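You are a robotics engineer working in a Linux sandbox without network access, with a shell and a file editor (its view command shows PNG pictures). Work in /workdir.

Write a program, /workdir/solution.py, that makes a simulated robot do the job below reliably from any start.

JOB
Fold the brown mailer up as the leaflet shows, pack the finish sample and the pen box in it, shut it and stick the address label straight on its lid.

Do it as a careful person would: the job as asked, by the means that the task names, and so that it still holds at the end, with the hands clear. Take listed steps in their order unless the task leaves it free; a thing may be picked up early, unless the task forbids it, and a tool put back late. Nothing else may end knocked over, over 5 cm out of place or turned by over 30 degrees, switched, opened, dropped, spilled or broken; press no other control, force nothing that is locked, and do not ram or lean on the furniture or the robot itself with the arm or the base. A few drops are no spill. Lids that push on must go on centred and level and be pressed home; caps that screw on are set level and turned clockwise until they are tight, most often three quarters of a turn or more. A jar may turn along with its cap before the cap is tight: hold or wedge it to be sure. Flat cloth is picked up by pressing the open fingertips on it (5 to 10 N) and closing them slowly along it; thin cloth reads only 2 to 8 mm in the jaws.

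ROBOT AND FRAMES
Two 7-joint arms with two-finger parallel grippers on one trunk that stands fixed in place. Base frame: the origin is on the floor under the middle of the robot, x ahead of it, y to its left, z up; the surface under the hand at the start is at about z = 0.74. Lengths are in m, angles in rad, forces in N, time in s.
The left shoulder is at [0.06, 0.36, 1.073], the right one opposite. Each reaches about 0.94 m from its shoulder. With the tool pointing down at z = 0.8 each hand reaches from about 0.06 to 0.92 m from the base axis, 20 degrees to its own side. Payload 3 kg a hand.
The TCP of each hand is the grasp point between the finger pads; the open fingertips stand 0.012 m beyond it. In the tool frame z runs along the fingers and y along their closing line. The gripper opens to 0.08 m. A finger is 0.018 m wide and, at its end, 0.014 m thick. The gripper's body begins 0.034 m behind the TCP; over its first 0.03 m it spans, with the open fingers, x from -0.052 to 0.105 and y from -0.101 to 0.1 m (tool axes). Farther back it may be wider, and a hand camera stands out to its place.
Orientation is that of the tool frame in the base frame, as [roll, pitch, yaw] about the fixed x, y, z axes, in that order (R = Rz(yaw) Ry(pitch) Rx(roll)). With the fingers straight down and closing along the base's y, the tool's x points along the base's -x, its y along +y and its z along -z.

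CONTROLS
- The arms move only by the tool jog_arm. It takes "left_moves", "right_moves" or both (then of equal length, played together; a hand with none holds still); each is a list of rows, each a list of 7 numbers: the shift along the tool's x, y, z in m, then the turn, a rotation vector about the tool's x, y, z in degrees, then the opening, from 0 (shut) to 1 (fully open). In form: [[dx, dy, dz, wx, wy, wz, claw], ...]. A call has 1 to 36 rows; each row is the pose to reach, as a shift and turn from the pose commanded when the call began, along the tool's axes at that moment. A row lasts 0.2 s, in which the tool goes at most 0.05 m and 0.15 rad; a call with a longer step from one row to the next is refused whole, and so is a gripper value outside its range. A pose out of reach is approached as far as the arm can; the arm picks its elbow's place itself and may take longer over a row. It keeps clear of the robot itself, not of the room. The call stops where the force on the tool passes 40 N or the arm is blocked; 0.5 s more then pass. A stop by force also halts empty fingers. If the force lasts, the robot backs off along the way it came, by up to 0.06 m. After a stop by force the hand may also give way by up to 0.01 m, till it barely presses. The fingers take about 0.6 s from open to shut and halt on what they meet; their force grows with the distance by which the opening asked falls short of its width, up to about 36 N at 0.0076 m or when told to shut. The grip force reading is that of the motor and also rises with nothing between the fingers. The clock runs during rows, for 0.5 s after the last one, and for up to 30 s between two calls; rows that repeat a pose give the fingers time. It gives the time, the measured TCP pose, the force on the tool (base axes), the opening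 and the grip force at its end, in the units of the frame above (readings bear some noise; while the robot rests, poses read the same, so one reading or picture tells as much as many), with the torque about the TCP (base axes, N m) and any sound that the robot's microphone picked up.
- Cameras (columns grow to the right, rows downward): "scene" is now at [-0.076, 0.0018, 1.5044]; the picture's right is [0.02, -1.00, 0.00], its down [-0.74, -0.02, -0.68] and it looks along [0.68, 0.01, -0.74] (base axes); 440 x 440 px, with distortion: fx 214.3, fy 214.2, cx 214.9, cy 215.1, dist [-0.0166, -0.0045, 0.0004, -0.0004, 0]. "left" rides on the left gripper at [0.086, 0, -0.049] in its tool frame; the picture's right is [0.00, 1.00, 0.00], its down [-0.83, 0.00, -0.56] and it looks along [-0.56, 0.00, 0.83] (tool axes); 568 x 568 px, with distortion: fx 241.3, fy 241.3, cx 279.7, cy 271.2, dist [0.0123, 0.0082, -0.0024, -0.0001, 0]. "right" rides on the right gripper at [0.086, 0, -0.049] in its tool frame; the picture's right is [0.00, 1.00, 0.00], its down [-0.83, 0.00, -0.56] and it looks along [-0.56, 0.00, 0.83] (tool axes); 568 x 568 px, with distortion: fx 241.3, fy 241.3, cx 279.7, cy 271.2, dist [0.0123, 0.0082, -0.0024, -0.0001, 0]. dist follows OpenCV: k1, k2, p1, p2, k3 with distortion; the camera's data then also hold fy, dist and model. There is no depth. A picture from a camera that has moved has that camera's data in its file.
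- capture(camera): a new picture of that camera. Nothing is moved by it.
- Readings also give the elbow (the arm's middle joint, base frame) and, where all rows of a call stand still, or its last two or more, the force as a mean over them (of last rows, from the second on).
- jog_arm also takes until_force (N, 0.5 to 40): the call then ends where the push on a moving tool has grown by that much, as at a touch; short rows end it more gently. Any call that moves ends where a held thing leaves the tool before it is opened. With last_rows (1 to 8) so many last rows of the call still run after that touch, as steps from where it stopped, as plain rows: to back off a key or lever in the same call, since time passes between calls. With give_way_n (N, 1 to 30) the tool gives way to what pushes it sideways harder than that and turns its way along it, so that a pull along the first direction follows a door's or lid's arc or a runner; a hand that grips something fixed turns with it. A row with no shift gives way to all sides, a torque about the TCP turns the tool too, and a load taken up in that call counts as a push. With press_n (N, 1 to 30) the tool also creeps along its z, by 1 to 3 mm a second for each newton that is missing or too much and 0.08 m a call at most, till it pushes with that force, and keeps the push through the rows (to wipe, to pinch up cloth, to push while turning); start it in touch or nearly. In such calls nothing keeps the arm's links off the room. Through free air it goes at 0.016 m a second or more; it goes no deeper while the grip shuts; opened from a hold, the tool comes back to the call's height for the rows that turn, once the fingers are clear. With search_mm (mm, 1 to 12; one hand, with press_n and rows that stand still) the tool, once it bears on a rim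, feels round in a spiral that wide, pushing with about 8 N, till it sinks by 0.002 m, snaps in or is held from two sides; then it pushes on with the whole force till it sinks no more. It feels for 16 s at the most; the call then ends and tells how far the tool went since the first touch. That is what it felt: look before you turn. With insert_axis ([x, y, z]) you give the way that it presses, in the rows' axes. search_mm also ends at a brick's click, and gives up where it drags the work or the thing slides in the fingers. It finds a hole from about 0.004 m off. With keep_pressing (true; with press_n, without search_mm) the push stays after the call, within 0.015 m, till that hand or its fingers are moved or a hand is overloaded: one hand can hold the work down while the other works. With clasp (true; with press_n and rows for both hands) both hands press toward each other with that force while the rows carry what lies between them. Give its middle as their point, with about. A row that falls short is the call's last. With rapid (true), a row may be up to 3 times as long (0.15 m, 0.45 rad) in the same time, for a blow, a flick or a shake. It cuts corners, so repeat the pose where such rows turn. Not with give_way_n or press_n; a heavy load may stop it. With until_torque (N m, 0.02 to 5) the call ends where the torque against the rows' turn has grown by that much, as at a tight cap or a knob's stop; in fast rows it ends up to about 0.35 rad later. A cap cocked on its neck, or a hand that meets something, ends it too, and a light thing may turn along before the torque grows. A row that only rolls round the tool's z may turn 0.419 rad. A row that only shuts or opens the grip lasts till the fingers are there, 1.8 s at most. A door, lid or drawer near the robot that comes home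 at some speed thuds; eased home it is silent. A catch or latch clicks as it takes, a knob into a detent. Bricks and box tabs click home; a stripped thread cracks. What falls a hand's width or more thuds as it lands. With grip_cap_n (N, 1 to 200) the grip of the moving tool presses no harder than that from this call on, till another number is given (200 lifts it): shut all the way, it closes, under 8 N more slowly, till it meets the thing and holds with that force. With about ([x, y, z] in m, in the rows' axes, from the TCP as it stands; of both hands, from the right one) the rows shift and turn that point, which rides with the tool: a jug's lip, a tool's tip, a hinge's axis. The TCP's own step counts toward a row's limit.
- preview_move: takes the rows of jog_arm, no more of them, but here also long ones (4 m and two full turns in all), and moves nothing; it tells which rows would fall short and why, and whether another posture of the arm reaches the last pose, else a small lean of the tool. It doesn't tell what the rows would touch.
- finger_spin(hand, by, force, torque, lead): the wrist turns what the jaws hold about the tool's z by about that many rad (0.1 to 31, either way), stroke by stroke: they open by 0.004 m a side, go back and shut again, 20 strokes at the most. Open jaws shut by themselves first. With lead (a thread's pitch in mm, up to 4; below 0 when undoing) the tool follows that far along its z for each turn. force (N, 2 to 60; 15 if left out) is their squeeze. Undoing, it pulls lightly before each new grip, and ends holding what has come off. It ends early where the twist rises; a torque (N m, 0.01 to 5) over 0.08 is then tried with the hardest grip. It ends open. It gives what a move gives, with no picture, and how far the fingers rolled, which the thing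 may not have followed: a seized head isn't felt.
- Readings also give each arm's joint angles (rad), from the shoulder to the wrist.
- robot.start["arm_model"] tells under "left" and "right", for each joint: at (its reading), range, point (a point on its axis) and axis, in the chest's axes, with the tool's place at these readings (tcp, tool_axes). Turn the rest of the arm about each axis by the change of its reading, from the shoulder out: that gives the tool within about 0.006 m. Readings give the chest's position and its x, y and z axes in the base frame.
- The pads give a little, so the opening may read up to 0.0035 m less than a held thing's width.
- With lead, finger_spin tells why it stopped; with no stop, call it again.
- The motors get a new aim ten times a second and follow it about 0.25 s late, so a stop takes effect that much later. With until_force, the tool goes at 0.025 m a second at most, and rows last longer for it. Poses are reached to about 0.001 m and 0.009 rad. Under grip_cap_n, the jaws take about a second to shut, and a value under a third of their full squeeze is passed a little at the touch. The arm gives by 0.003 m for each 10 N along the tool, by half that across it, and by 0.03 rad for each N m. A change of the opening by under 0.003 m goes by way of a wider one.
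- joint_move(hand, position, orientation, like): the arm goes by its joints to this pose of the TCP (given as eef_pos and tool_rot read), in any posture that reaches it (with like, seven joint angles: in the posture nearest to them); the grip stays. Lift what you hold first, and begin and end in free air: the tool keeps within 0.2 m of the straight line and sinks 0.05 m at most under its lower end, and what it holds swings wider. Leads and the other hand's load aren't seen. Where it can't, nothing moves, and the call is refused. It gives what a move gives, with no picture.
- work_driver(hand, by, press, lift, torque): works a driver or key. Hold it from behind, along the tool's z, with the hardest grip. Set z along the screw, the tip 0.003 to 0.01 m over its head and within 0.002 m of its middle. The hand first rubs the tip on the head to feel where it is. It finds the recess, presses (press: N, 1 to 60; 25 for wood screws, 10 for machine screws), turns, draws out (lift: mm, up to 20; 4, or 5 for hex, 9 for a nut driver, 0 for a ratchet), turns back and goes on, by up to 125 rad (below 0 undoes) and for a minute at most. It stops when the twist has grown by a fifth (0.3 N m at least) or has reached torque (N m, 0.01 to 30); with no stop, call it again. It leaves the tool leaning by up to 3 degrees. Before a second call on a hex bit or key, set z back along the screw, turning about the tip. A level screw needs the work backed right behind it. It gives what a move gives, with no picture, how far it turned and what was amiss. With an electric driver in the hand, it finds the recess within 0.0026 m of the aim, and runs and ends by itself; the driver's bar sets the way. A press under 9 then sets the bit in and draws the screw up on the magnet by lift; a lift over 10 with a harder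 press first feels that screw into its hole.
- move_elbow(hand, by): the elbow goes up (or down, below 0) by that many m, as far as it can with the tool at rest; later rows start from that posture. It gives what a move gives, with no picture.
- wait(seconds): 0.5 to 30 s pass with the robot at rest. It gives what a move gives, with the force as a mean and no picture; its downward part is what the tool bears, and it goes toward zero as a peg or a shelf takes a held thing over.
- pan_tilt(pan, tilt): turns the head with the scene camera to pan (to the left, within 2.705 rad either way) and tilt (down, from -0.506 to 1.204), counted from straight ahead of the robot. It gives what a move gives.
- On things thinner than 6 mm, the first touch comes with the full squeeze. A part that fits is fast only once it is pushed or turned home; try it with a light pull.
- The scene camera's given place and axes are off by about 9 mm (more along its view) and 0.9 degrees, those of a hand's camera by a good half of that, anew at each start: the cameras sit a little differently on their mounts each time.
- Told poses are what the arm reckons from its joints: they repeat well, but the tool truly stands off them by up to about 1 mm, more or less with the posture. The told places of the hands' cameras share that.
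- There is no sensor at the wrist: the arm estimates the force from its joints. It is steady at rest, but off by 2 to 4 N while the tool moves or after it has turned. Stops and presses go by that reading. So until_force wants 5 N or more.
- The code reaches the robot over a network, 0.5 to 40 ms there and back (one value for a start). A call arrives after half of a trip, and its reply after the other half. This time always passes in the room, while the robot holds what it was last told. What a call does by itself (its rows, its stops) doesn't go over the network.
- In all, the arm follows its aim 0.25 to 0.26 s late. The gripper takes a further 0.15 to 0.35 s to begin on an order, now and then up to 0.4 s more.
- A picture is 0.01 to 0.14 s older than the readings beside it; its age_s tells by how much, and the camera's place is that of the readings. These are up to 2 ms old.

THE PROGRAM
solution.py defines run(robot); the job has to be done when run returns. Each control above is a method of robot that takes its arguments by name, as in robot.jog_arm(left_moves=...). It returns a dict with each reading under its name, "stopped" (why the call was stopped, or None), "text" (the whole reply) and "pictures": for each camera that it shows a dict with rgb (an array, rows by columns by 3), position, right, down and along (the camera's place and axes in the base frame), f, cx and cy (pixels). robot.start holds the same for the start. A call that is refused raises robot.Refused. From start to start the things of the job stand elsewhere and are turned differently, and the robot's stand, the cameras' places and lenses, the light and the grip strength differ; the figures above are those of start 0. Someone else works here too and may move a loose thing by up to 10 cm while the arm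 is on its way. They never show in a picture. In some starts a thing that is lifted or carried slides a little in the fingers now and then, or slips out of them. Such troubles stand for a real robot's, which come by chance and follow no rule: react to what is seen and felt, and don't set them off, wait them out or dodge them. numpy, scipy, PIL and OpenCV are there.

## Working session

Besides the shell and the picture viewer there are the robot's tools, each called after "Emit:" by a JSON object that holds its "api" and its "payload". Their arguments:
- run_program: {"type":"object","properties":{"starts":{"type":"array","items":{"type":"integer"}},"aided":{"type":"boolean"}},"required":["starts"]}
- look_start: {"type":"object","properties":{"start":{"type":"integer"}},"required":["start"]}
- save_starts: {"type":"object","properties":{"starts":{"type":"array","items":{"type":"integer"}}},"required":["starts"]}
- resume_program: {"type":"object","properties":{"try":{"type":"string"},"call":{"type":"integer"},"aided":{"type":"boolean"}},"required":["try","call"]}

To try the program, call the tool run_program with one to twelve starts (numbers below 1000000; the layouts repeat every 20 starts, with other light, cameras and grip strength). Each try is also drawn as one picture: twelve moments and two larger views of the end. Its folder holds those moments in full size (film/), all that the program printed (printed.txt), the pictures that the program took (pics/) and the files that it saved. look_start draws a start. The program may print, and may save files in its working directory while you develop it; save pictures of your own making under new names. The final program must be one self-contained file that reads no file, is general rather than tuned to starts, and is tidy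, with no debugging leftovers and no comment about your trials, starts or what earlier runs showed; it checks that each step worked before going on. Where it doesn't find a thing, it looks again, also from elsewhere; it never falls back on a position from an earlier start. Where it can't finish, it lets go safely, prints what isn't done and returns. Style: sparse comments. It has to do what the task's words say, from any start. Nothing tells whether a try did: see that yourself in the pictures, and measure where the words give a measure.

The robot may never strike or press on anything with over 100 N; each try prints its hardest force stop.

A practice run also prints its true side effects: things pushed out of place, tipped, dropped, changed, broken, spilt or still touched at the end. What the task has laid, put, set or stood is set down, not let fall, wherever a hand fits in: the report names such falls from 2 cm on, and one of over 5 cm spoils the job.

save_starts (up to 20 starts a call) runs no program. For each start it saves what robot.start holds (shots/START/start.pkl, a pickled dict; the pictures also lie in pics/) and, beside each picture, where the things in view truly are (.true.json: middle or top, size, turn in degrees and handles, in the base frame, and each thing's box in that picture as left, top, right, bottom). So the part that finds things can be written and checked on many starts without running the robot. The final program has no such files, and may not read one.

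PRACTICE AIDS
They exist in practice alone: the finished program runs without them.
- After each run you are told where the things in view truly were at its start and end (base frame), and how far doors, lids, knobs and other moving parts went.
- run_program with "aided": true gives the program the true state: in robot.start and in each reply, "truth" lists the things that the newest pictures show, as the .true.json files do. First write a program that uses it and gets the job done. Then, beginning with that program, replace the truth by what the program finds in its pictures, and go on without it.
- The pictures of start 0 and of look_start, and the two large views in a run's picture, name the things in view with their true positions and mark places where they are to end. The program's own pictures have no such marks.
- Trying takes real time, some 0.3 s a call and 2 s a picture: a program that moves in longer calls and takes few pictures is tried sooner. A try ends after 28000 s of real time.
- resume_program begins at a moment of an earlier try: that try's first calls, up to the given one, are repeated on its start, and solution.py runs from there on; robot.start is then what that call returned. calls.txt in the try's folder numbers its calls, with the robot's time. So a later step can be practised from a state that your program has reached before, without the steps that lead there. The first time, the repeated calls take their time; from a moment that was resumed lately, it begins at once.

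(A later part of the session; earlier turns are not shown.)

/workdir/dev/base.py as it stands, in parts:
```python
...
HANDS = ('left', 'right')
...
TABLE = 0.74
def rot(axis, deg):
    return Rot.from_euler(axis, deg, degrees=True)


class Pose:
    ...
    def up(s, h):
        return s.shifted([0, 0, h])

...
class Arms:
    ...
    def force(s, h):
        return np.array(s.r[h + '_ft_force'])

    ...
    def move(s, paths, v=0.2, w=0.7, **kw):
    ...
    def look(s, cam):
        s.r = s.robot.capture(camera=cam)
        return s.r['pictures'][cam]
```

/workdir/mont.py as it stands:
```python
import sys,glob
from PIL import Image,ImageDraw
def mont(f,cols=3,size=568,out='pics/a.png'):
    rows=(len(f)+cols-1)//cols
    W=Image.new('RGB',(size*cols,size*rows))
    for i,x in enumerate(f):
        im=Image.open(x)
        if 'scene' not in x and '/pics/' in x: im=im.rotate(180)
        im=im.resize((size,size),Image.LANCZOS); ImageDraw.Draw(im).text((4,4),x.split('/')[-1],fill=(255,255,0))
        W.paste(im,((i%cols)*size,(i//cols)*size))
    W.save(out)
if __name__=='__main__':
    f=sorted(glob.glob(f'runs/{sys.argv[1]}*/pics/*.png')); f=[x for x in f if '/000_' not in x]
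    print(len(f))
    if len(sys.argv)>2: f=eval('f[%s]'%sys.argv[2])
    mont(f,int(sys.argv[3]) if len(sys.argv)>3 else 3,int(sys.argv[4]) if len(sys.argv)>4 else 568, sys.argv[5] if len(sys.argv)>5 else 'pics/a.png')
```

Emit:
{"api": "run_program", "payload": {"starts": [0], "aided": true}}

```text
start 0: the program ran to its end; ended at 37 s after 28 calls; force stops 0; side effects: none; picture: runs/004_start0/film.png
truly, at the start (base frame, m): brown mailer middle [0.529, 0.032, 0.741], turned -169.0 degrees; finish sample middle [0.499, 0.256, 0.748], turned -172.0 degrees; brown mailer inside top [0.53, 0.028, 0.743], turned -169.0 degrees; pen box middle [0.533, 0.404, 0.748], turned 164.0 degrees; address label middle [0.674, -0.309, 0.815], turned -107.0 degrees; brown mailer tuck flap middle [0.576, -0.199, 0.741], turned to -0.0 degrees (shut 90.0, open 0.0); brown mailer lid middle [0.561, -0.125, 0.741], turned to -0.0 degrees (shut 90.0, open 0.0); brown mailer right lid wing middle [0.47, -0.144, 0.741], turned to 0.0 degrees (shut 90.0, open 0.0); brown mailer left lid wing middle [0.653, -0.106, 0.741], turned to 0.0 degrees (shut 90.0, open 0.0); brown mailer back wall middle [0.546, -0.047, 0.741], turned to -0.0 degrees (shut 90.0, open 0.0); brown mailer right back ear middle [0.445, -0.066, 0.741], turned to 0.0 degrees (shut 90.0, open 0.0); label feeder middle [0.715, -0.322, 0.777], turned -107.0 degrees; brown mailer left back ear middle [0.646, -0.025, 0.741], turned to 0.0 degrees (shut 90.0, open 0.0); brown mailer right outer wall middle [0.419, 0.01, 0.741], turned to -0.0 degrees (shut 90.0, open 0.0); brown mailer right wall top middle [0.386, 0.003, 0.741], turned to -0.0 degrees (shut 90.0, open 0.0); brown mailer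 left outer wall middle [0.64, 0.055, 0.741], turned to -0.0 degrees (shut 90.0, open 0.0)
truly, at the end (base frame, m): brown mailer middle [0.502, 0.013, 0.742], turned -159.0 degrees; finish sample middle [0.499, 0.256, 0.748], turned -172.0 degrees; brown mailer inside top [0.503, 0.009, 0.743], turned -159.0 degrees; pen box middle [0.533, 0.404, 0.748], turned 164.0 degrees; address label middle [0.674, -0.309, 0.815], turned -107.0 degrees; brown mailer back wall middle [0.531, -0.063, 0.742], turned to -0.0 degrees (shut 90.0, open 0.0); brown mailer right back ear middle [0.434, -0.098, 0.742], turned to 0.2 degrees (shut 90.0, open 0.0); brown mailer right outer wall middle [0.396, -0.027, 0.742], turned to 0.0 degrees (shut 90.0, open 0.0); brown mailer front wall middle [0.474, 0.088, 0.742], turned to 0.1 degrees (shut 90.0, open 0.0); brown mailer lid middle [0.559, -0.137, 0.742], turned to 0.0 degrees (shut 90.0, open 0.0); brown mailer left back ear middle [0.626, -0.025, 0.742], turned to 0.2 degrees (shut 90.0, open 0.0); brown mailer right wall top middle [0.366, -0.039, 0.742], turned to -0.0 degrees (shut 90.0, open 0.0); brown mailer left outer wall middle [0.608, 0.053, 0.742], turned to 0.0 degrees (shut 90.0, open 0.0); brown mailer right lid wing middle [0.471, -0.17, 0.742], turned to 0.1 degrees (shut 90.0, open 0.0); brown mailer right front ear middle [0.378, 0.051, 0.742], turned to 0.0 degrees (shut 90.0, open 0.0); brown mailer left lid wing middle [0.646, -0.104, 0.742], turned to 0.1 degrees (shut 90.0, open 0.0)
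truly, parts that move: brown mailer tuck flap turns from 90 (shut) to 0 (open) degrees: -0 at the start, -0 to -0 on the way, -0 at the end; brown mailer lid turns from 90 (shut) to 0 (open) degrees: -0 at the start, -0 to -0 on the way, 0 at the end; brown mailer right lid wing turns from 90 (shut) to 0 (open) degrees: 0 at the start, 0 to 0.1 on the way, 0.1 at the end; brown mailer left lid wing turns from 90 (shut) to 0 (open) degrees: 0 at the start, 0 to 0.1 on the way, 0.1 at the end; brown mailer back wall turns from 90 (shut) to 0 (open) degrees: -0 at the start, -0 to -0 on the way, -0 at the end; brown mailer right back ear turns from 90 (shut) to 0 (open) degrees: 0 at the start, 0 to 0.2 on the way, 0.2 at the end; brown mailer left back ear turns from 90 (shut) to 0 (open) degrees: 0 at the start, 0 to 0.2 on the way, 0.2 at the end; brown mailer right outer wall turns from 90 (shut) to 0 (open) degrees: -0 at the start, -0 to -0 on the way, 0 at the end
a 2.1 err mm [-0.5 -0.1 -0.6] [ 0.26  0.11 -0.21] [0.4 1.4 0.6] 0.0 [0.4995 0.0999 0.9494]
a 2.1 err mm [0.  0.6 0.2] [-0.02 -0.    0.09] [ 0.2 -0.3 -0.5] 0.08 [ 0.5    -0.2494  1.0002]
b 6.6 err mm [-0.1  0.9  0.6] [-0.08  0.12 -0.24] [-0.6  0.7 -3.2] 0.08 [ 0.4999 -0.0591  0.9606]
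c 9.6 err mm [ 0.7  0.2 -0.3] [-0.11  0.09 -0.16] [ 0.1 -0.6  0.2] 0.0 [0.5007 0.1002 0.9497]
c 15.5 err mm [0.2 0.3 0.3] [ 0.01 -0.23 -0.09] [-0.8 -1.6 -0.1] 0.0198 [0.5002 0.1003 0.9503]
d 21.2 err mm [ 0.  -0.9  0.5] [-0.09  0.   -0.21] [ 0.1 -1.  -0.3] 0.0602 [ 0.535  -0.0009  0.7705]
0.758 22.3 err mm [ 0.2  0.  -0.1] [ 0.09 -0.11 -0.09] [-0.2 -0.2  0.5] 0.0602 [0.5352 0.     0.7579]
0.757 23.1 err mm [ 0.2 -0.1  0.1] [ 0.09 -0.11 -0.09] [-0.4  0.1  0.8] 0.0602 [ 5.352e-01 -1.000e-04  7.571e-01]
0.756 23.8 err mm [ 0.2 -0.1 -0.2] [ 0.09 -0.11 -0.09] [-0.3 -0.1  0.7] 0.0602 [ 5.352e-01 -1.000e-04  7.558e-01]
0.755 24.5 err mm [ 0.3 -0.1  0.3] [-0.02 -0.11 -0.09] [0.4 0.2 1. ] 0.0602 [ 5.353e-01 -1.000e-04  7.553e-01]
0.754 25.3 err mm [0.3 0.  1.3] [-0.02 -0.11 -0.09] [ 0.  -0.1  2.5] 0.0602 [0.5353 0.     0.7553]
0.753 26.0 err mm [ 0.2 -0.   2.1] [-0.02 -0.11 -0.09] [-0.8 -0.7  4.9] 0.0602 [ 0.5352 -0.      0.7551]
0.752 26.7 err mm [ 0.2 -0.   3.1] [-0.02 -0.11 -0.09] [-1.7 -1.4  7.3] 0.0602 [ 0.5352 -0.      0.7551]
0.751 27.4 err mm [ 0.2 -0.   4.1] [-0.02 -0.11 -0.09] [-2.5 -2.   9.6] 0.0602 [ 0.5352 -0.      0.7551]
0.75 28.2 err mm [ 0.2 -0.   5.1] [-0.02 -0.23 -0.09] [-1.  -2.1 10.7] 0.0602 [ 0.5352 -0.      0.7551]
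[('brown mailer', [0.529, 0.032, 0.741], -169.0)] 16
rot 29.9 err mm [0.8 1.6 5.2] [ 0.07 -0.1  -0.49] [1.  0.5 9.5] 0.0602 [0.5358 0.0016 0.7552]
[('brown mailer', [0.529, 0.033, 0.741], -166.0)] 16
rot 31.4 err mm [2.5 1.6 5.3] [ 0.06 -0.22 -0.2 ] [3.5 2.4 9.3] 0.0602 [ 0.5025 -0.0284  0.7553]
[('brown mailer', [0.509, 0.016, 0.741], -166.0)] 16
rot 35.6 err mm [0.6 1.7 5.3] [ 0.22 -0.08 -0.41] [2.1 2.1 9.8] 0.0602 [ 0.5006 -0.0283  0.7553]
[('brown mailer', [0.502, 0.013, 0.741], -159.0)] 16
[('brown mailer', [0.502, 0.013, 0.742], -159.0)] 16
```

```bash
cd /workdir; python3 mont.py 004 :4 2 800
```

```text
6
```

View /workdir/pics/a.png

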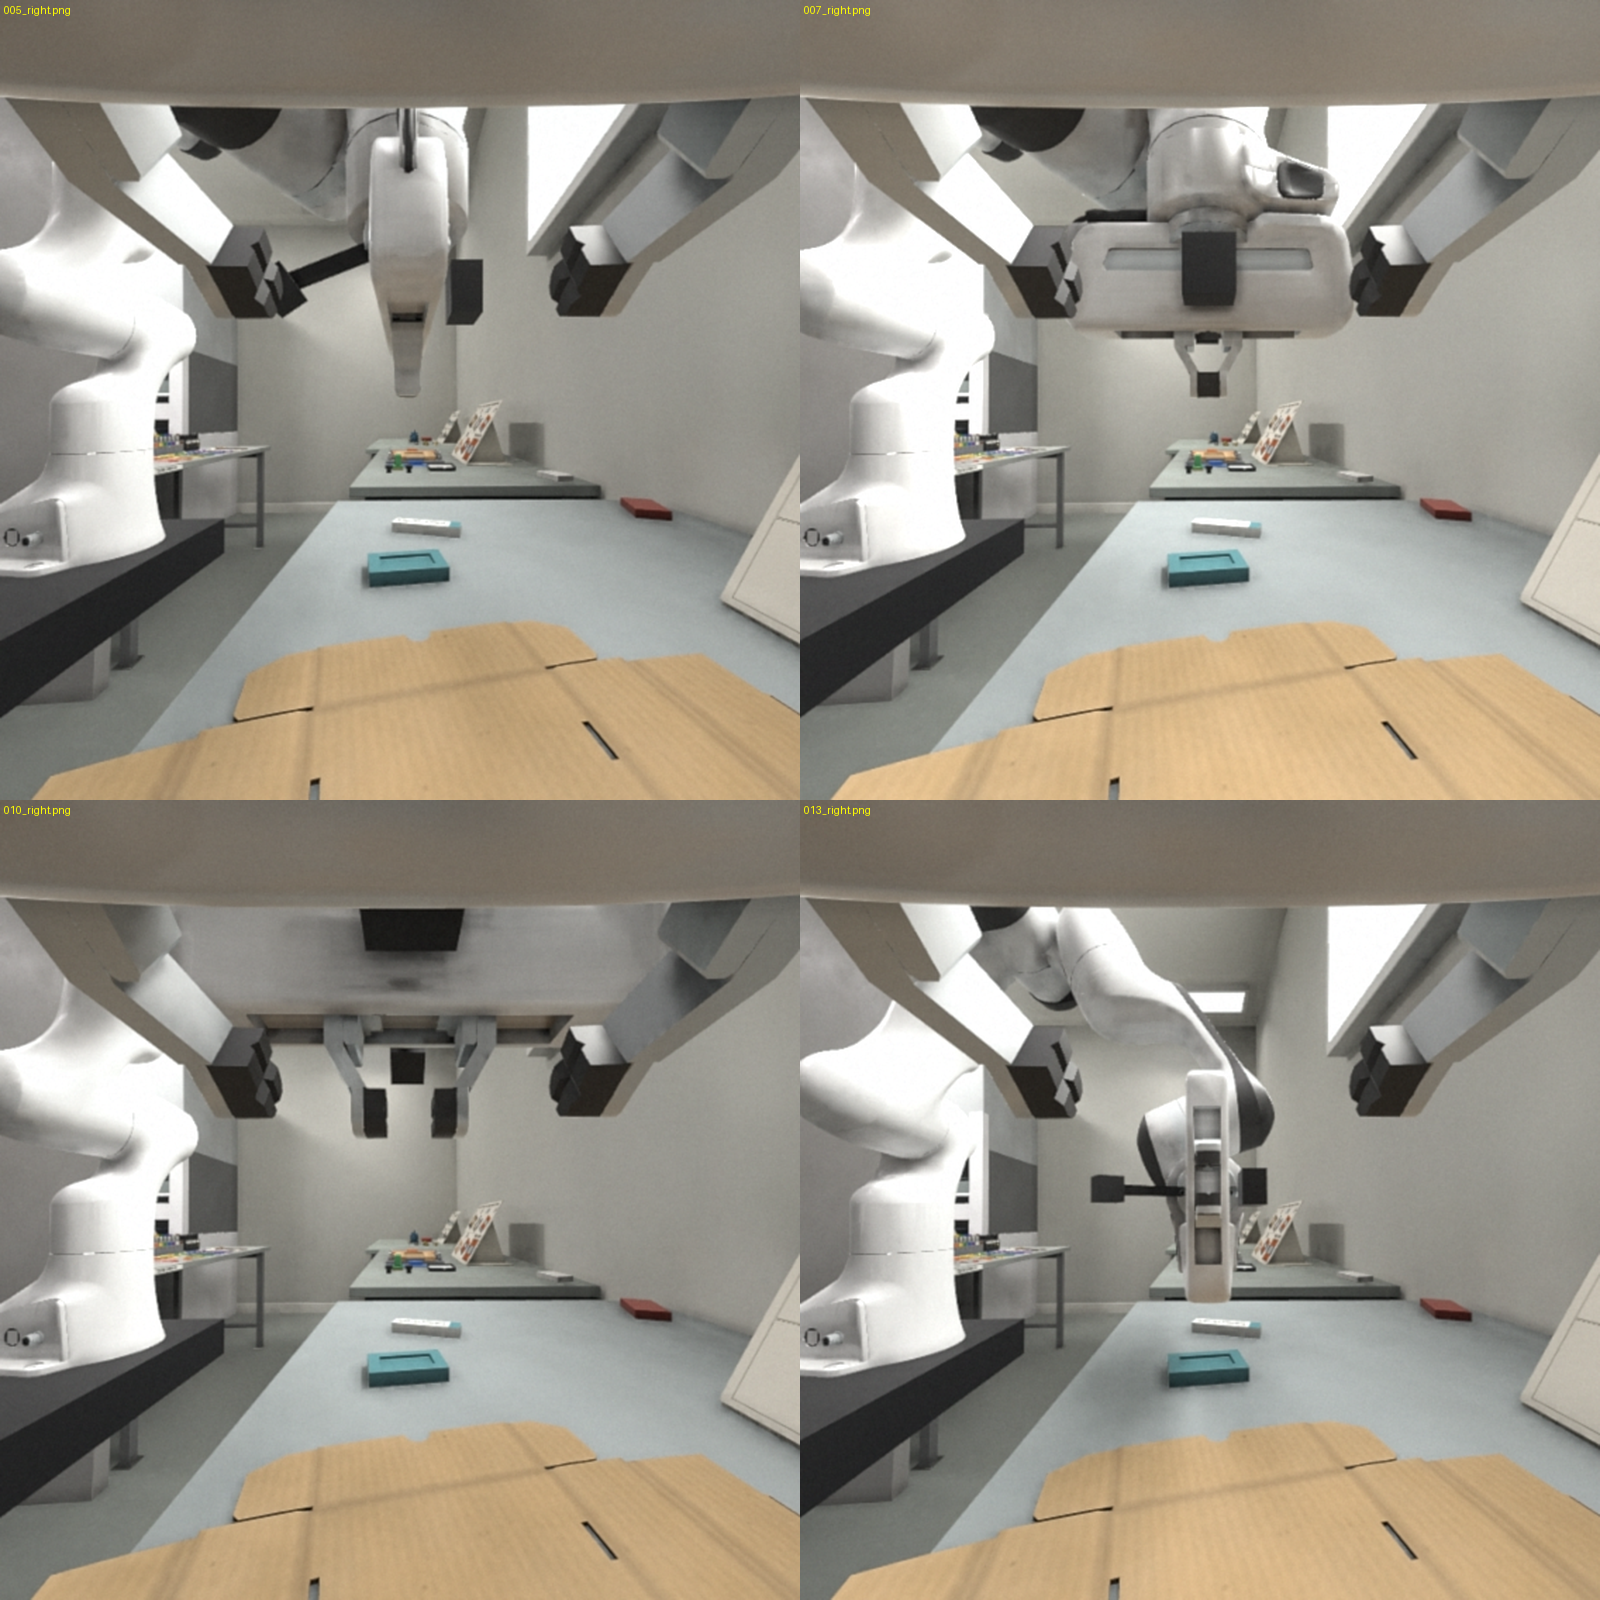

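```bash
cd /workdir; cat > vis.py <<'E'
import json,numpy as np,cv2
from PIL import Image
def load(f):
    d=json.load(open(f.replace('.png','.json'))); d={k:(np.array(v) if isinstance(v,list) else v) for k,v in d.items()}
    d['rgb']=np.array(Image.open(f).convert('RGB')); return d
def project(c,P):
    P=np.asarray(P,float); q=(P-c['position'])@np.array([c['right'],c['down'],c['along']]).T
    z=np.maximum(q[...,2],1e-4); x=q[...,0]/z; y=q[...,1]/z
    k1,k2,p1,p2,k3=c['dist']; r=np.minimum(x*x+y*y,4); s=1+k1*r+k2*r*r+k3*r**3
    return np.stack([c['f']*(x*s+2*p1*x*y+p2*(r+2*x*x))+c['cx'],c['fy']*(y*s+p1*(r+2*y*y)+2*p2*x*y)+c['cy']],-1)
def rect(c,o,ex,ey,xr,yr,s,grid=10):
    X,Y=np.meshgrid(np.arange(xr[0],xr[1],1/s),np.arange(yr[1],yr[0],-1/s))
    P=np.array(o)+X[...,None]*np.array(ex)/1000+Y[...,None]*np.array(ey)/1000
    uv=project(c,P).astype(np.float32); im=cv2.remap(c['rgb'],uv[...,0],uv[...,1],cv2.INTER_CUBIC)
    if grid:
        o=im.copy()
        for x in range(xr[0],xr[1]):
            if x%grid==0:
                u=int((x-xr[0])*s); o[:,u]=(255,0,0) if x%(5*grid)==0 else (0,0,255)
                if x%(2*grid)==0: cv2.putText(im,str(x),(u-10,12),0,0.4,(255,255,0))
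        for y in range(yr[0]+1,yr[1]):
            if y%grid==0:
                v=int((yr[1]-y)*s); o[v]=(255,0,0) if y%(5*grid)==0 else (0,0,255)
                if y%(2*grid)==0: cv2.putText(im,str(y),(0,v+4),0,0.4,(255,255,0))
        im=cv2.addWeighted(im,0.75,o,0.25,0)
    return im
E
python3 -c "
from vis import *
c=load('runs/003_start0/pics/028_right.png')
y=np.radians(-168.6)
ex=[np.cos(y),np.sin(y),0];ey=[-np.sin(y),np.cos(y),0]
a=rect(c,[0.5293,0.0323,0.743],ex,ey,(-230,230),(30,280),4)
c=load('runs/003_start0/pics/026_right.png')
b=rect(c,[0.5293,0.0323,0.743],ex,ey,(-230,230),(-120,60),4)
Image.fromarray(np.vstack([a,b])).save('pics/a.png')
a=rect(load('runs/004_start0/pics/005_right.png'),[0.4995,0.0999,0.9494],[-1,0,0],[0,0,1],(-80,130),(-30,170),4)
b=rect(load('runs/004_start0/pics/007_right.png'),[0.5007,0.1002,0.9497],[1,0,0],[0,0,1],(-120,130),(-30,170),4)
c=rect(load('runs/004_start0/pics/010_right.png'),[0.5,-0.009,0.97],[1,0,0],[0,0,1],(-50,50),(-20,50),8,5)
d=rect(load('runs/004_start0/pics/013_right.png'),[0.5,0.1+0.04,0.95],[-1,0,0],[0,0,1],(-80,130),(-105,105),560/210,10)
W=np.zeros((1360,1840,3),np.uint8);W[:800]=np.hstack([a,b]);W[800:,:800]=c;W[800:,800:800+d.shape[1]]=d[:560]
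Image.fromarray(W).save('pics/b.png')
"
```

```text
(no output)
```

View /workdir/pics/a.png

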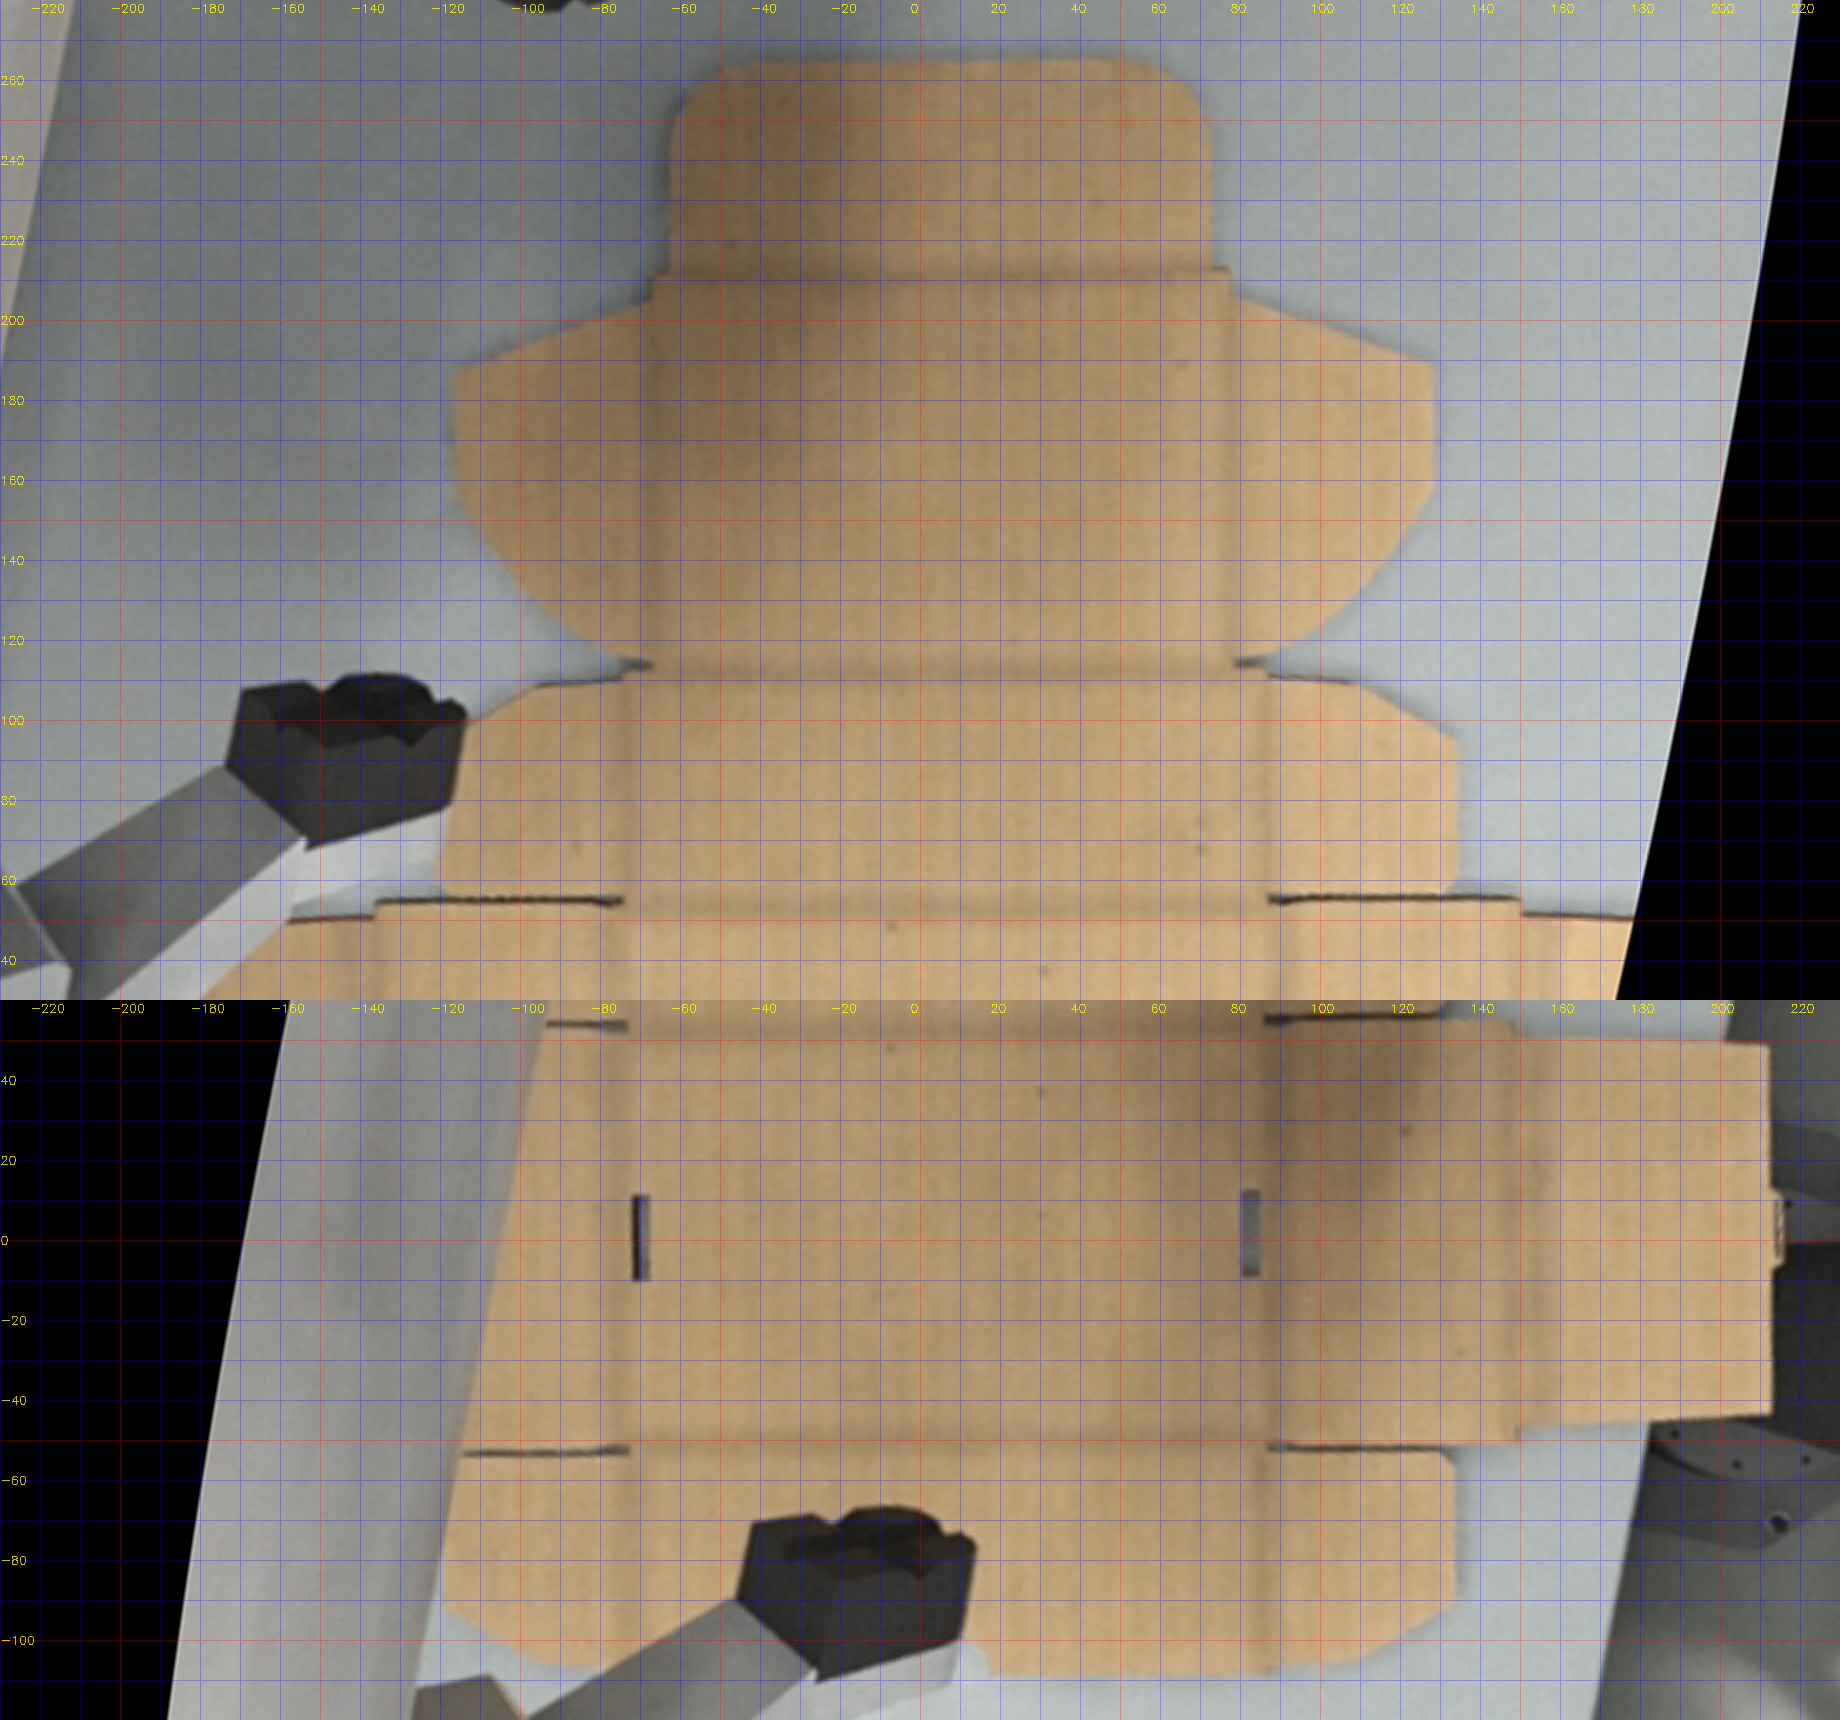

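View /workdir/pics/b.png

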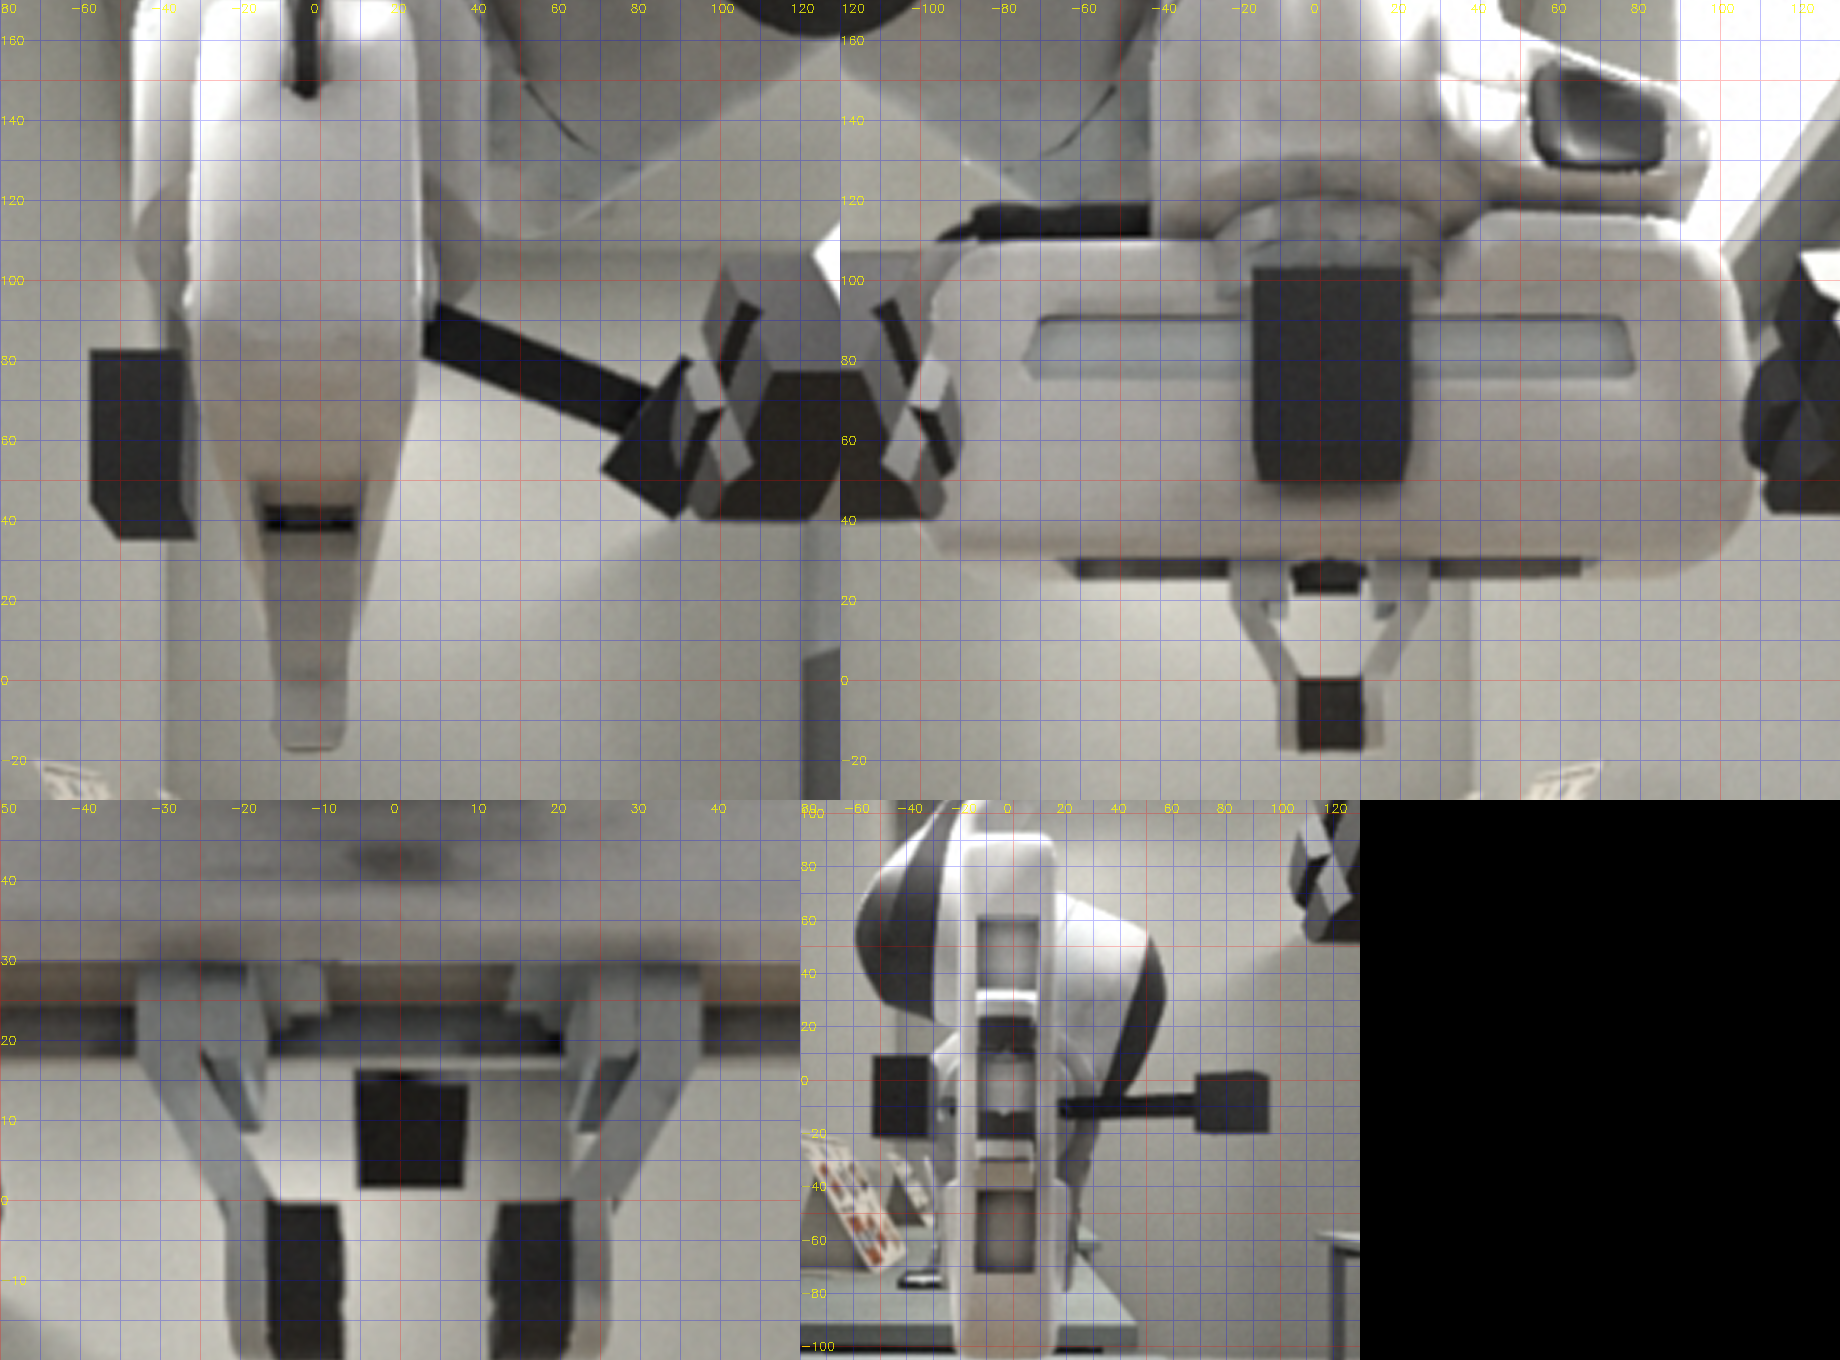

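```bash
cd /workdir; cat > dev/aid.py <<'E'
import time as _t
def unit(v):
    v=np.array(v,float); return v/np.linalg.norm(v)
def axes(z,x):
    z=unit(z); x=unit(np.array(x,float)-np.dot(x,z)*z)
    return Rot.from_matrix(np.column_stack([x,np.cross(z,x),z]))
def cs(a): return np.cos(np.radians(a)),np.sin(np.radians(a))
class Frame:
    def __init__(s,x,y,yaw):
        s.o=np.array([x,y,TABLE]); s.yaw=yaw; s.R=rot('z',yaw)
    def point(s,p): return s.o+s.R.apply(np.array(p,float)/1000)
    def pose(s,p,R,g=0,at=(0,0,12)):
        R=s.R*R
        return Pose(s.point(p)-R.apply(np.array(at,float)/1000),R,g/1000)
def tframe(A):
    T={t['name']:t for t in A.r['truth']}
    m=T['brown mailer']; yaw=m['yaw']
    L={'tuck flap':(0,210.2),'lid':(0,110.7),'right inner wall':(149,0),'left inner wall':(-149,0)}
    flat=all(abs(t.get('now',0))<1 for t in T.values())
    if flat and 'brown mailer tuck flap' in T:
        d=np.array(T['brown mailer tuck flap']['pivot'])-m['centre']; yaw=np.degrees(np.arctan2(d[1],d[0]))-90
    return Frame(m['centre'][0],m['centre'][1],yaw)
def short(n): return ''.join(w[0] for w in n.split()[2:]).upper()
def show(A,tag,F=None,only=None):
    T={t['name']:t for t in A.r.get('truth',[])}
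    s=f"{tag} t={A.r['time']:.0f}"
    if 'brown mailer' in T:
        m=T['brown mailer']
        if F is None: s+=f" M{m['centre']} {m['yaw']:.0f}/{m['tilt']}"
        else:
            d=F.R.inv().apply(np.array(m['centre'])-F.o)*1000
            s+=" M(%.0f %.0f %.0f) %.0f/%s"%(*d,(m['yaw']-F.yaw+180)%360-180,m['tilt'])
    s+=' '+' '.join(f"{short(n)}={t['now']:.0f}" for n,t in sorted(T.items()) if 'now' in t and abs(t['now'])>=0.5 and (only is None or short(n) in only))
    for h in HANDS:
        f=A.force(h) if F is None else F.R.inv().apply(A.force(h))
        s+=' %s(%.0f %.0f %.0f)'%(h[0],*f)
    extra=[l for l in A.r['text'].split('\n') if 'sound' in l.lower() or 'click' in l.lower() or 'heard' in l.lower()]
    print(s.replace('-0 ','0 ').replace('-0)','0)'),*extra)
E
cat > dev/e2.py <<'E'
def run(robot):
    A=Arms(robot); F=tframe(A)
    VL=axes([0,0,-1],[-1,0,0]); VR=axes([0,0,-1],[0,-1,0])
    A.move({'left':F.pose([-50,0,200],VL,60),'right':F.pose([190,20,130],VR,40)},v=0.24,w=0.74)
    A.look('right'); print([short(t['name']) for t in A.r['truth']])
    R=rot('y',6)*VR; g=40; at=(0,-20,12)
    A.move({'left':F.pose([-50,0,10],VL,60),'right':F.pose([211,25,10],R,g,at)})
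    A.move({'left':F.pose([-50,0,-5],VL,60),'right':F.pose([211,25,1.3],R,g,at)},v=0.03); show(A,'down',F)
    for x in (207,206,205,204):
        A.move({'right':F.pose([x,25,1.3],R,g,at)},v=0.03); show(A,x,F)
    def arc(a,L,tilt):
        c,s=cs(a); return F.pose([83+L*c,25,1.3+L*s],rot('y',tilt)*VR,g,at)
    for a,L,t in ((1,121,6),(2,121,6),(4,121,10),(8,121,25),(12,120,45),(20,116,50),(30,114,45),(45,114,40),(60,114,30),(75,114,15),(90,114,0)):
        A.move({'right':arc(a,L,t)},v=0.05); show(A,a,F)
    A.move({'right':A.cmd['right'].up(0.03)},v=0.05); show(A,'rel',F)
    A.r=robot.wait(seconds=2); show(A,'rel',F)
    A.r=robot.wait(seconds=10); show(A,'rel',F)
E
cat dev/base.py dev/aid.py dev/e2.py > solution.py
```

```text
(no output)
```

Emit:
{"api": "run_program", "payload": {"starts": [1], "aided": true}}

```text
start 1: the program ran to its end; ended at 35 s after 22 calls; force stops 0; side effects: parcel is still touched; picture: runs/005_start1/film.png
truly, at the start (base frame, m): brown mailer middle [0.505, -0.067, 0.741], turned -94.0 degrees; finish sample middle [0.551, 0.23, 0.748], turned -93.0 degrees; brown mailer inside top [0.509, -0.068, 0.743], turned -94.0 degrees; pen box middle [0.737, 0.15, 0.748], turned 17.0 degrees; address label middle [0.598, -0.364, 0.815], turned -58.0 degrees; brown mailer left inner wall middle [0.518, 0.11, 0.741], turned to -0.0 degrees (shut 90.0, open 0.0); brown mailer left wall top middle [0.516, 0.078, 0.741], turned to -0.0 degrees (shut 90.0, open 0.0); brown mailer left outer wall middle [0.513, 0.045, 0.741], turned to -0.0 degrees (shut 90.0, open 0.0); brown mailer left back ear middle [0.592, 0.029, 0.741], turned to 0.0 degrees (shut 90.0, open 0.0); brown mailer right inner wall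 middle [0.493, -0.245, 0.741], turned to -0.0 degrees (shut 90.0, open 0.0); brown mailer right wall top middle [0.495, -0.213, 0.741], turned to -0.0 degrees (shut 90.0, open 0.0); label feeder middle [0.635, -0.341, 0.777], turned -58.0 degrees; brown mailer right outer wall middle [0.497, -0.18, 0.741], turned to -0.0 degrees (shut 90.0, open 0.0); brown mailer right back ear middle [0.577, -0.175, 0.741], turned to 0.0 degrees (shut 90.0, open 0.0); brown mailer left front ear middle [0.433, 0.041, 0.741], turned to -0.0 degrees (shut 90.0, open 0.0); brown mailer left lid wing middle [0.672, 0.015, 0.741], turned to 0.0 degrees (shut 90.0, open 0.0)
truly, at the end (base frame, m): brown mailer middle [0.506, -0.068, 0.741], turned -94.0 degrees; finish sample middle [0.551, 0.23, 0.748], turned -93.0 degrees; brown mailer inside top [0.51, -0.068, 0.743], turned -94.0 degrees; pen box middle [0.737, 0.15, 0.748], turned 17.0 degrees; address label middle [0.598, -0.364, 0.815], turned -58.0 degrees; brown mailer left outer wall middle [0.514, 0.045, 0.741], turned to 0.0 degrees (shut 90.0, open 0.0); brown mailer back wall middle [0.587, -0.074, 0.741], turned to 0.0 degrees (shut 90.0, open 0.0); brown mailer front wall middle [0.426, -0.062, 0.742], turned to 0.1 degrees (shut 90.0, open 0.0); brown mailer left back ear middle [0.593, 0.028, 0.742], turned to 0.0 degrees (shut 90.0, open 0.0); brown mailer left front ear middle [0.434, 0.04, 0.742], turned to 0.0 degrees (shut 90.0, open 0.0); brown mailer left wall top middle [0.517, 0.077, 0.742], turned to -0.0 degrees (shut 90.0, open 0.0); brown mailer left inner wall middle [0.519, 0.109, 0.742], turned to -0.0 degrees (shut 90.0, open 0.0); brown mailer right outer wall middle [0.498, -0.181, 0.742], turned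 to 0.8 degrees (shut 90.0, open 0.0); brown mailer right wall top middle [0.496, -0.214, 0.742], turned to 1.3 degrees (shut 90.0, open 0.0); brown mailer right back ear middle [0.578, -0.176, 0.742], turned to -0.0 degrees (shut 90.0, open 0.0); brown mailer left lid wing middle [0.673, 0.014, 0.741], turned to 0.0 degrees (shut 90.0, open 0.0)
truly, parts that move: brown mailer left inner wall turns from 90 (shut) to 0 (open) degrees: -0 at the start, -0 to -0 on the way, -0 at the end; brown mailer left wall top turns from 90 (shut) to 0 (open) degrees: -0 at the start, -0 to -0 on the way, -0 at the end; brown mailer left outer wall turns from 90 (shut) to 0 (open) degrees: -0 at the start, -0 to -0 on the way, 0 at the end; brown mailer left back ear turns from 90 (shut) to 0 (open) degrees: 0 at the start, 0 to 0 on the way, 0 at the end; brown mailer right inner wall turns from 90 (shut) to 0 (open) degrees: -0 at the start, -0 to 1.4 on the way, 1.3 at the end; brown mailer right wall top turns from 90 (shut) to 0 (open) degrees: -0 at the start, -0 to 1.3 on the way, 1.3 at the end; brown mailer right outer wall turns from 90 (shut) to 0 (open) degrees: -0 at the start, -0 to 1.3 on the way, 0.8 at the end; brown mailer right back ear turns from 90 (shut) to 0 (open) degrees: 0 at the start, 0 to 0 on the way, -0 at the end
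['', '', 'I', '', '', 'RIW', 'RWT', 'ROW', 'RBE', '', 'RFE', 'LOW', 'RLW', 'BW', 'FW', 'LBE']
down t=6 M(1 1 1) 0/0  l(1 -5 14) r(0 3 3)
207 t=7 M(1 1 1) 0/0  l(1 -4 13) r(1 0 3)
206 t=8 M(1 1 1) 0/0  l(1 -4 14) r(3 0 2)
205 t=8 M(1 1 1) 0/0  l(1 -5 13) r(4 2 0)
204 t=9 M(1 1 1) 0/0  l(1 -5 13) r(8 2 2)
1 t=10 M(1 1 1) 0/0 ROW=1 l(1 -5 14) r(7 1 -1)
2 t=11 M(1 1 1) 0/0 ROW=1 RWT=1 l(1 -5 13) r(7 1 -1)
4 t=11 M(1 1 1) 0/0 RIW=1 ROW=1 RWT=1 l(1 -4 13) r(0 1 -1)
8 t=12 M(1 1 1) 0/0 RIW=1 ROW=1 RWT=1 l(1 -4 13) r(0 1 0)
12 t=14 M(1 1 1) 0/0 RIW=1 ROW=1 RWT=1 l(-1 -5 13) r(-1 2 -2)
20 t=15 M(1 1 1) 0/0 RIW=1 ROW=1 RWT=1 l(0 -5 13) r(-2 1 -1)
30 t=16 M(1 1 1) 0/0 RIW=1 ROW=1 RWT=1 l(1 -6 14) r(-1 1 -1)
45 t=17 M(1 1 1) 0/0 RIW=1 ROW=1 RWT=1 l(1 -6 15) r(-1 1 0)
60 t=19 M(1 1 1) 0/0 RIW=1 ROW=1 RWT=1 l(1 -5 14) r(0 2 0)
75 t=20 M(1 1 1) 0/0 RIW=1 ROW=1 RWT=1 l(0 -4 14) r(0 1 -1)
90 t=21 M(1 1 1) 0/0 RIW=1 ROW=1 RWT=1 l(0 -5 15) r(0 1 1)
rel t=22 M(1 1 1) 0/0 ROW=1 RWT=1 l(1 -4 14) r(0 1 -2)
rel t=25 M(1 1 1) 0/0 ROW=1 RWT=1 l(1 -4 14) r(0 1 -2)
rel t=35 M(1 1 1) 0/0 ROW=1 RWT=1 l(2 -4 13) r(1 1 -1)
```

```bash
cd /workdir; ls -la --time-style=full-iso runs/005_start1 runs/005_start1/*/ | cut -c30- | head -40; sed -i 's/s=f"{tag} t={A.r\[.time.\]:.0f}"/s=f"{tag} t={A.r["time"]:.0f}\/{_t.time()%1000:.0f}"/' dev/aid.py; grep -n 'tag} t' dev/aid.py
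cat > dev/e2.py <<'E'
def run(robot):
    A=Arms(robot); F=tframe(A); show(A,'start')
    VL=axes([0,0,-1],[0,1,0]); VL=axes([0,0,-1],[-1,0,0]); VR=axes([0,0,-1],[1,0,0])
    variant=0 if F.o[0]>0.48 else 1
    HL=rot('y',-35)*VL
    A.move({'left':F.pose([-50,10,200],HL,60),'right':F.pose([60,-100,130],VR,40)},v=0.24,w=0.74)
    A.look('right'); show(A,'pic')
    R=rot('x',6)*VR; g=40; at=(0,20,12)
    A.move({'left':F.pose([-50,10,15],HL,60),'right':F.pose([55,-116,10],R,g,at)})
    A.move({'left':F.pose([-50,10,0],HL,60),'right':F.pose([55,-116,0.5],R,g,at)},v=0.03); show(A,'down',F)
    A.move({'right':F.pose([55,-107.5,0.5],R,g,at)},v=0.03); show(A,'push',F)
    def arc(a,L,tilt,dz=0):
        c,s=cs(a); return F.pose([55,-51.5-L*c,0.5+L*s+dz],rot('x',tilt)*VR,g,at)
    if variant==0: way=((2,56,6),(5,56,6),(8,56,6),(12,56,6),(20,55,6),(30,54,6),(45,52,6),(60,50,6),(90,50,0))
    else: way=((3,56,12),(6,56,20),(10,55,30),(15,54,40),(20,52,45),(30,50,45),(45,50,35),(60,50,20),(90,50,0))
    for a,L,t in way:
        A.move({'right':arc(a,L,t)},v=0.05); show(A,a,F)
    A.move({'right':A.cmd['right'].up(0.03)},v=0.05); show(A,'rel',F)
    A.r=robot.wait(seconds=4); show(A,'rel',F)
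E
cat dev/base.py dev/aid.py dev/e2.py > solution.py
```

```text
96 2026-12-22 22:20:32.137220209 +0000 .
96 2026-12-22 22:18:51.949216547 +0000 ..
72 1970-01-01 00:00:00.000000000 +0000 calls.txt
96 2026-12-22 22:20:32.129220209 +0000 film
19 1970-01-01 00:00:00.000000000 +0000 film.png
96 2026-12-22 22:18:58.173521597 +0000 pics
09 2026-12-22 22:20:03.811071554 +0000 printed.txt
71 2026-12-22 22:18:51.954267647 +0000 solution.py



96 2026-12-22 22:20:32.129220209 +0000 .
96 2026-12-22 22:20:32.137220209 +0000 ..
78 1970-01-01 00:00:00.000000000 +0000 00_0s.png
15 1970-01-01 00:00:00.000000000 +0000 01_5s.png
15 1970-01-01 00:00:00.000000000 +0000 02_5s.png
65 1970-01-01 00:00:00.000000000 +0000 03_11s.png
65 1970-01-01 00:00:00.000000000 +0000 04_11s.png
40 1970-01-01 00:00:00.000000000 +0000 05_16s.png
40 1970-01-01 00:00:00.000000000 +0000 06_16s.png
40 1970-01-01 00:00:00.000000000 +0000 07_21s.png
40 1970-01-01 00:00:00.000000000 +0000 08_21s.png
53 1970-01-01 00:00:00.000000000 +0000 09_35s.png
53 1970-01-01 00:00:00.000000000 +0000 10_35s.png
85 1970-01-01 00:00:00.000000000 +0000 11_35s.png



96 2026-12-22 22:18:58.173521597 +0000 .
96 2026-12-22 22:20:32.137220209 +0000 ..
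70 1970-01-01 00:00:00.000000000 +0000 000_left.json
08 1970-01-01 00:00:00.000000000 +0000 000_left.png
76 1970-01-01 00:00:00.000000000 +0000 000_right.json
27 1970-01-01 00:00:00.000000000 +0000 000_right.png
79 1970-01-01 00:00:00.000000000 +0000 000_scene.json
22 1970-01-01 00:00:00.000000000 +0000 000_scene.png
79 1970-01-01 00:00:00.000000000 +0000 002_right.json
36 1970-01-01 00:00:00.000000000 +0000 002_right.png
26:    s=f"{tag} t={A.r["time"]:.0f}/{_t.time()%1000:.0f}"
```

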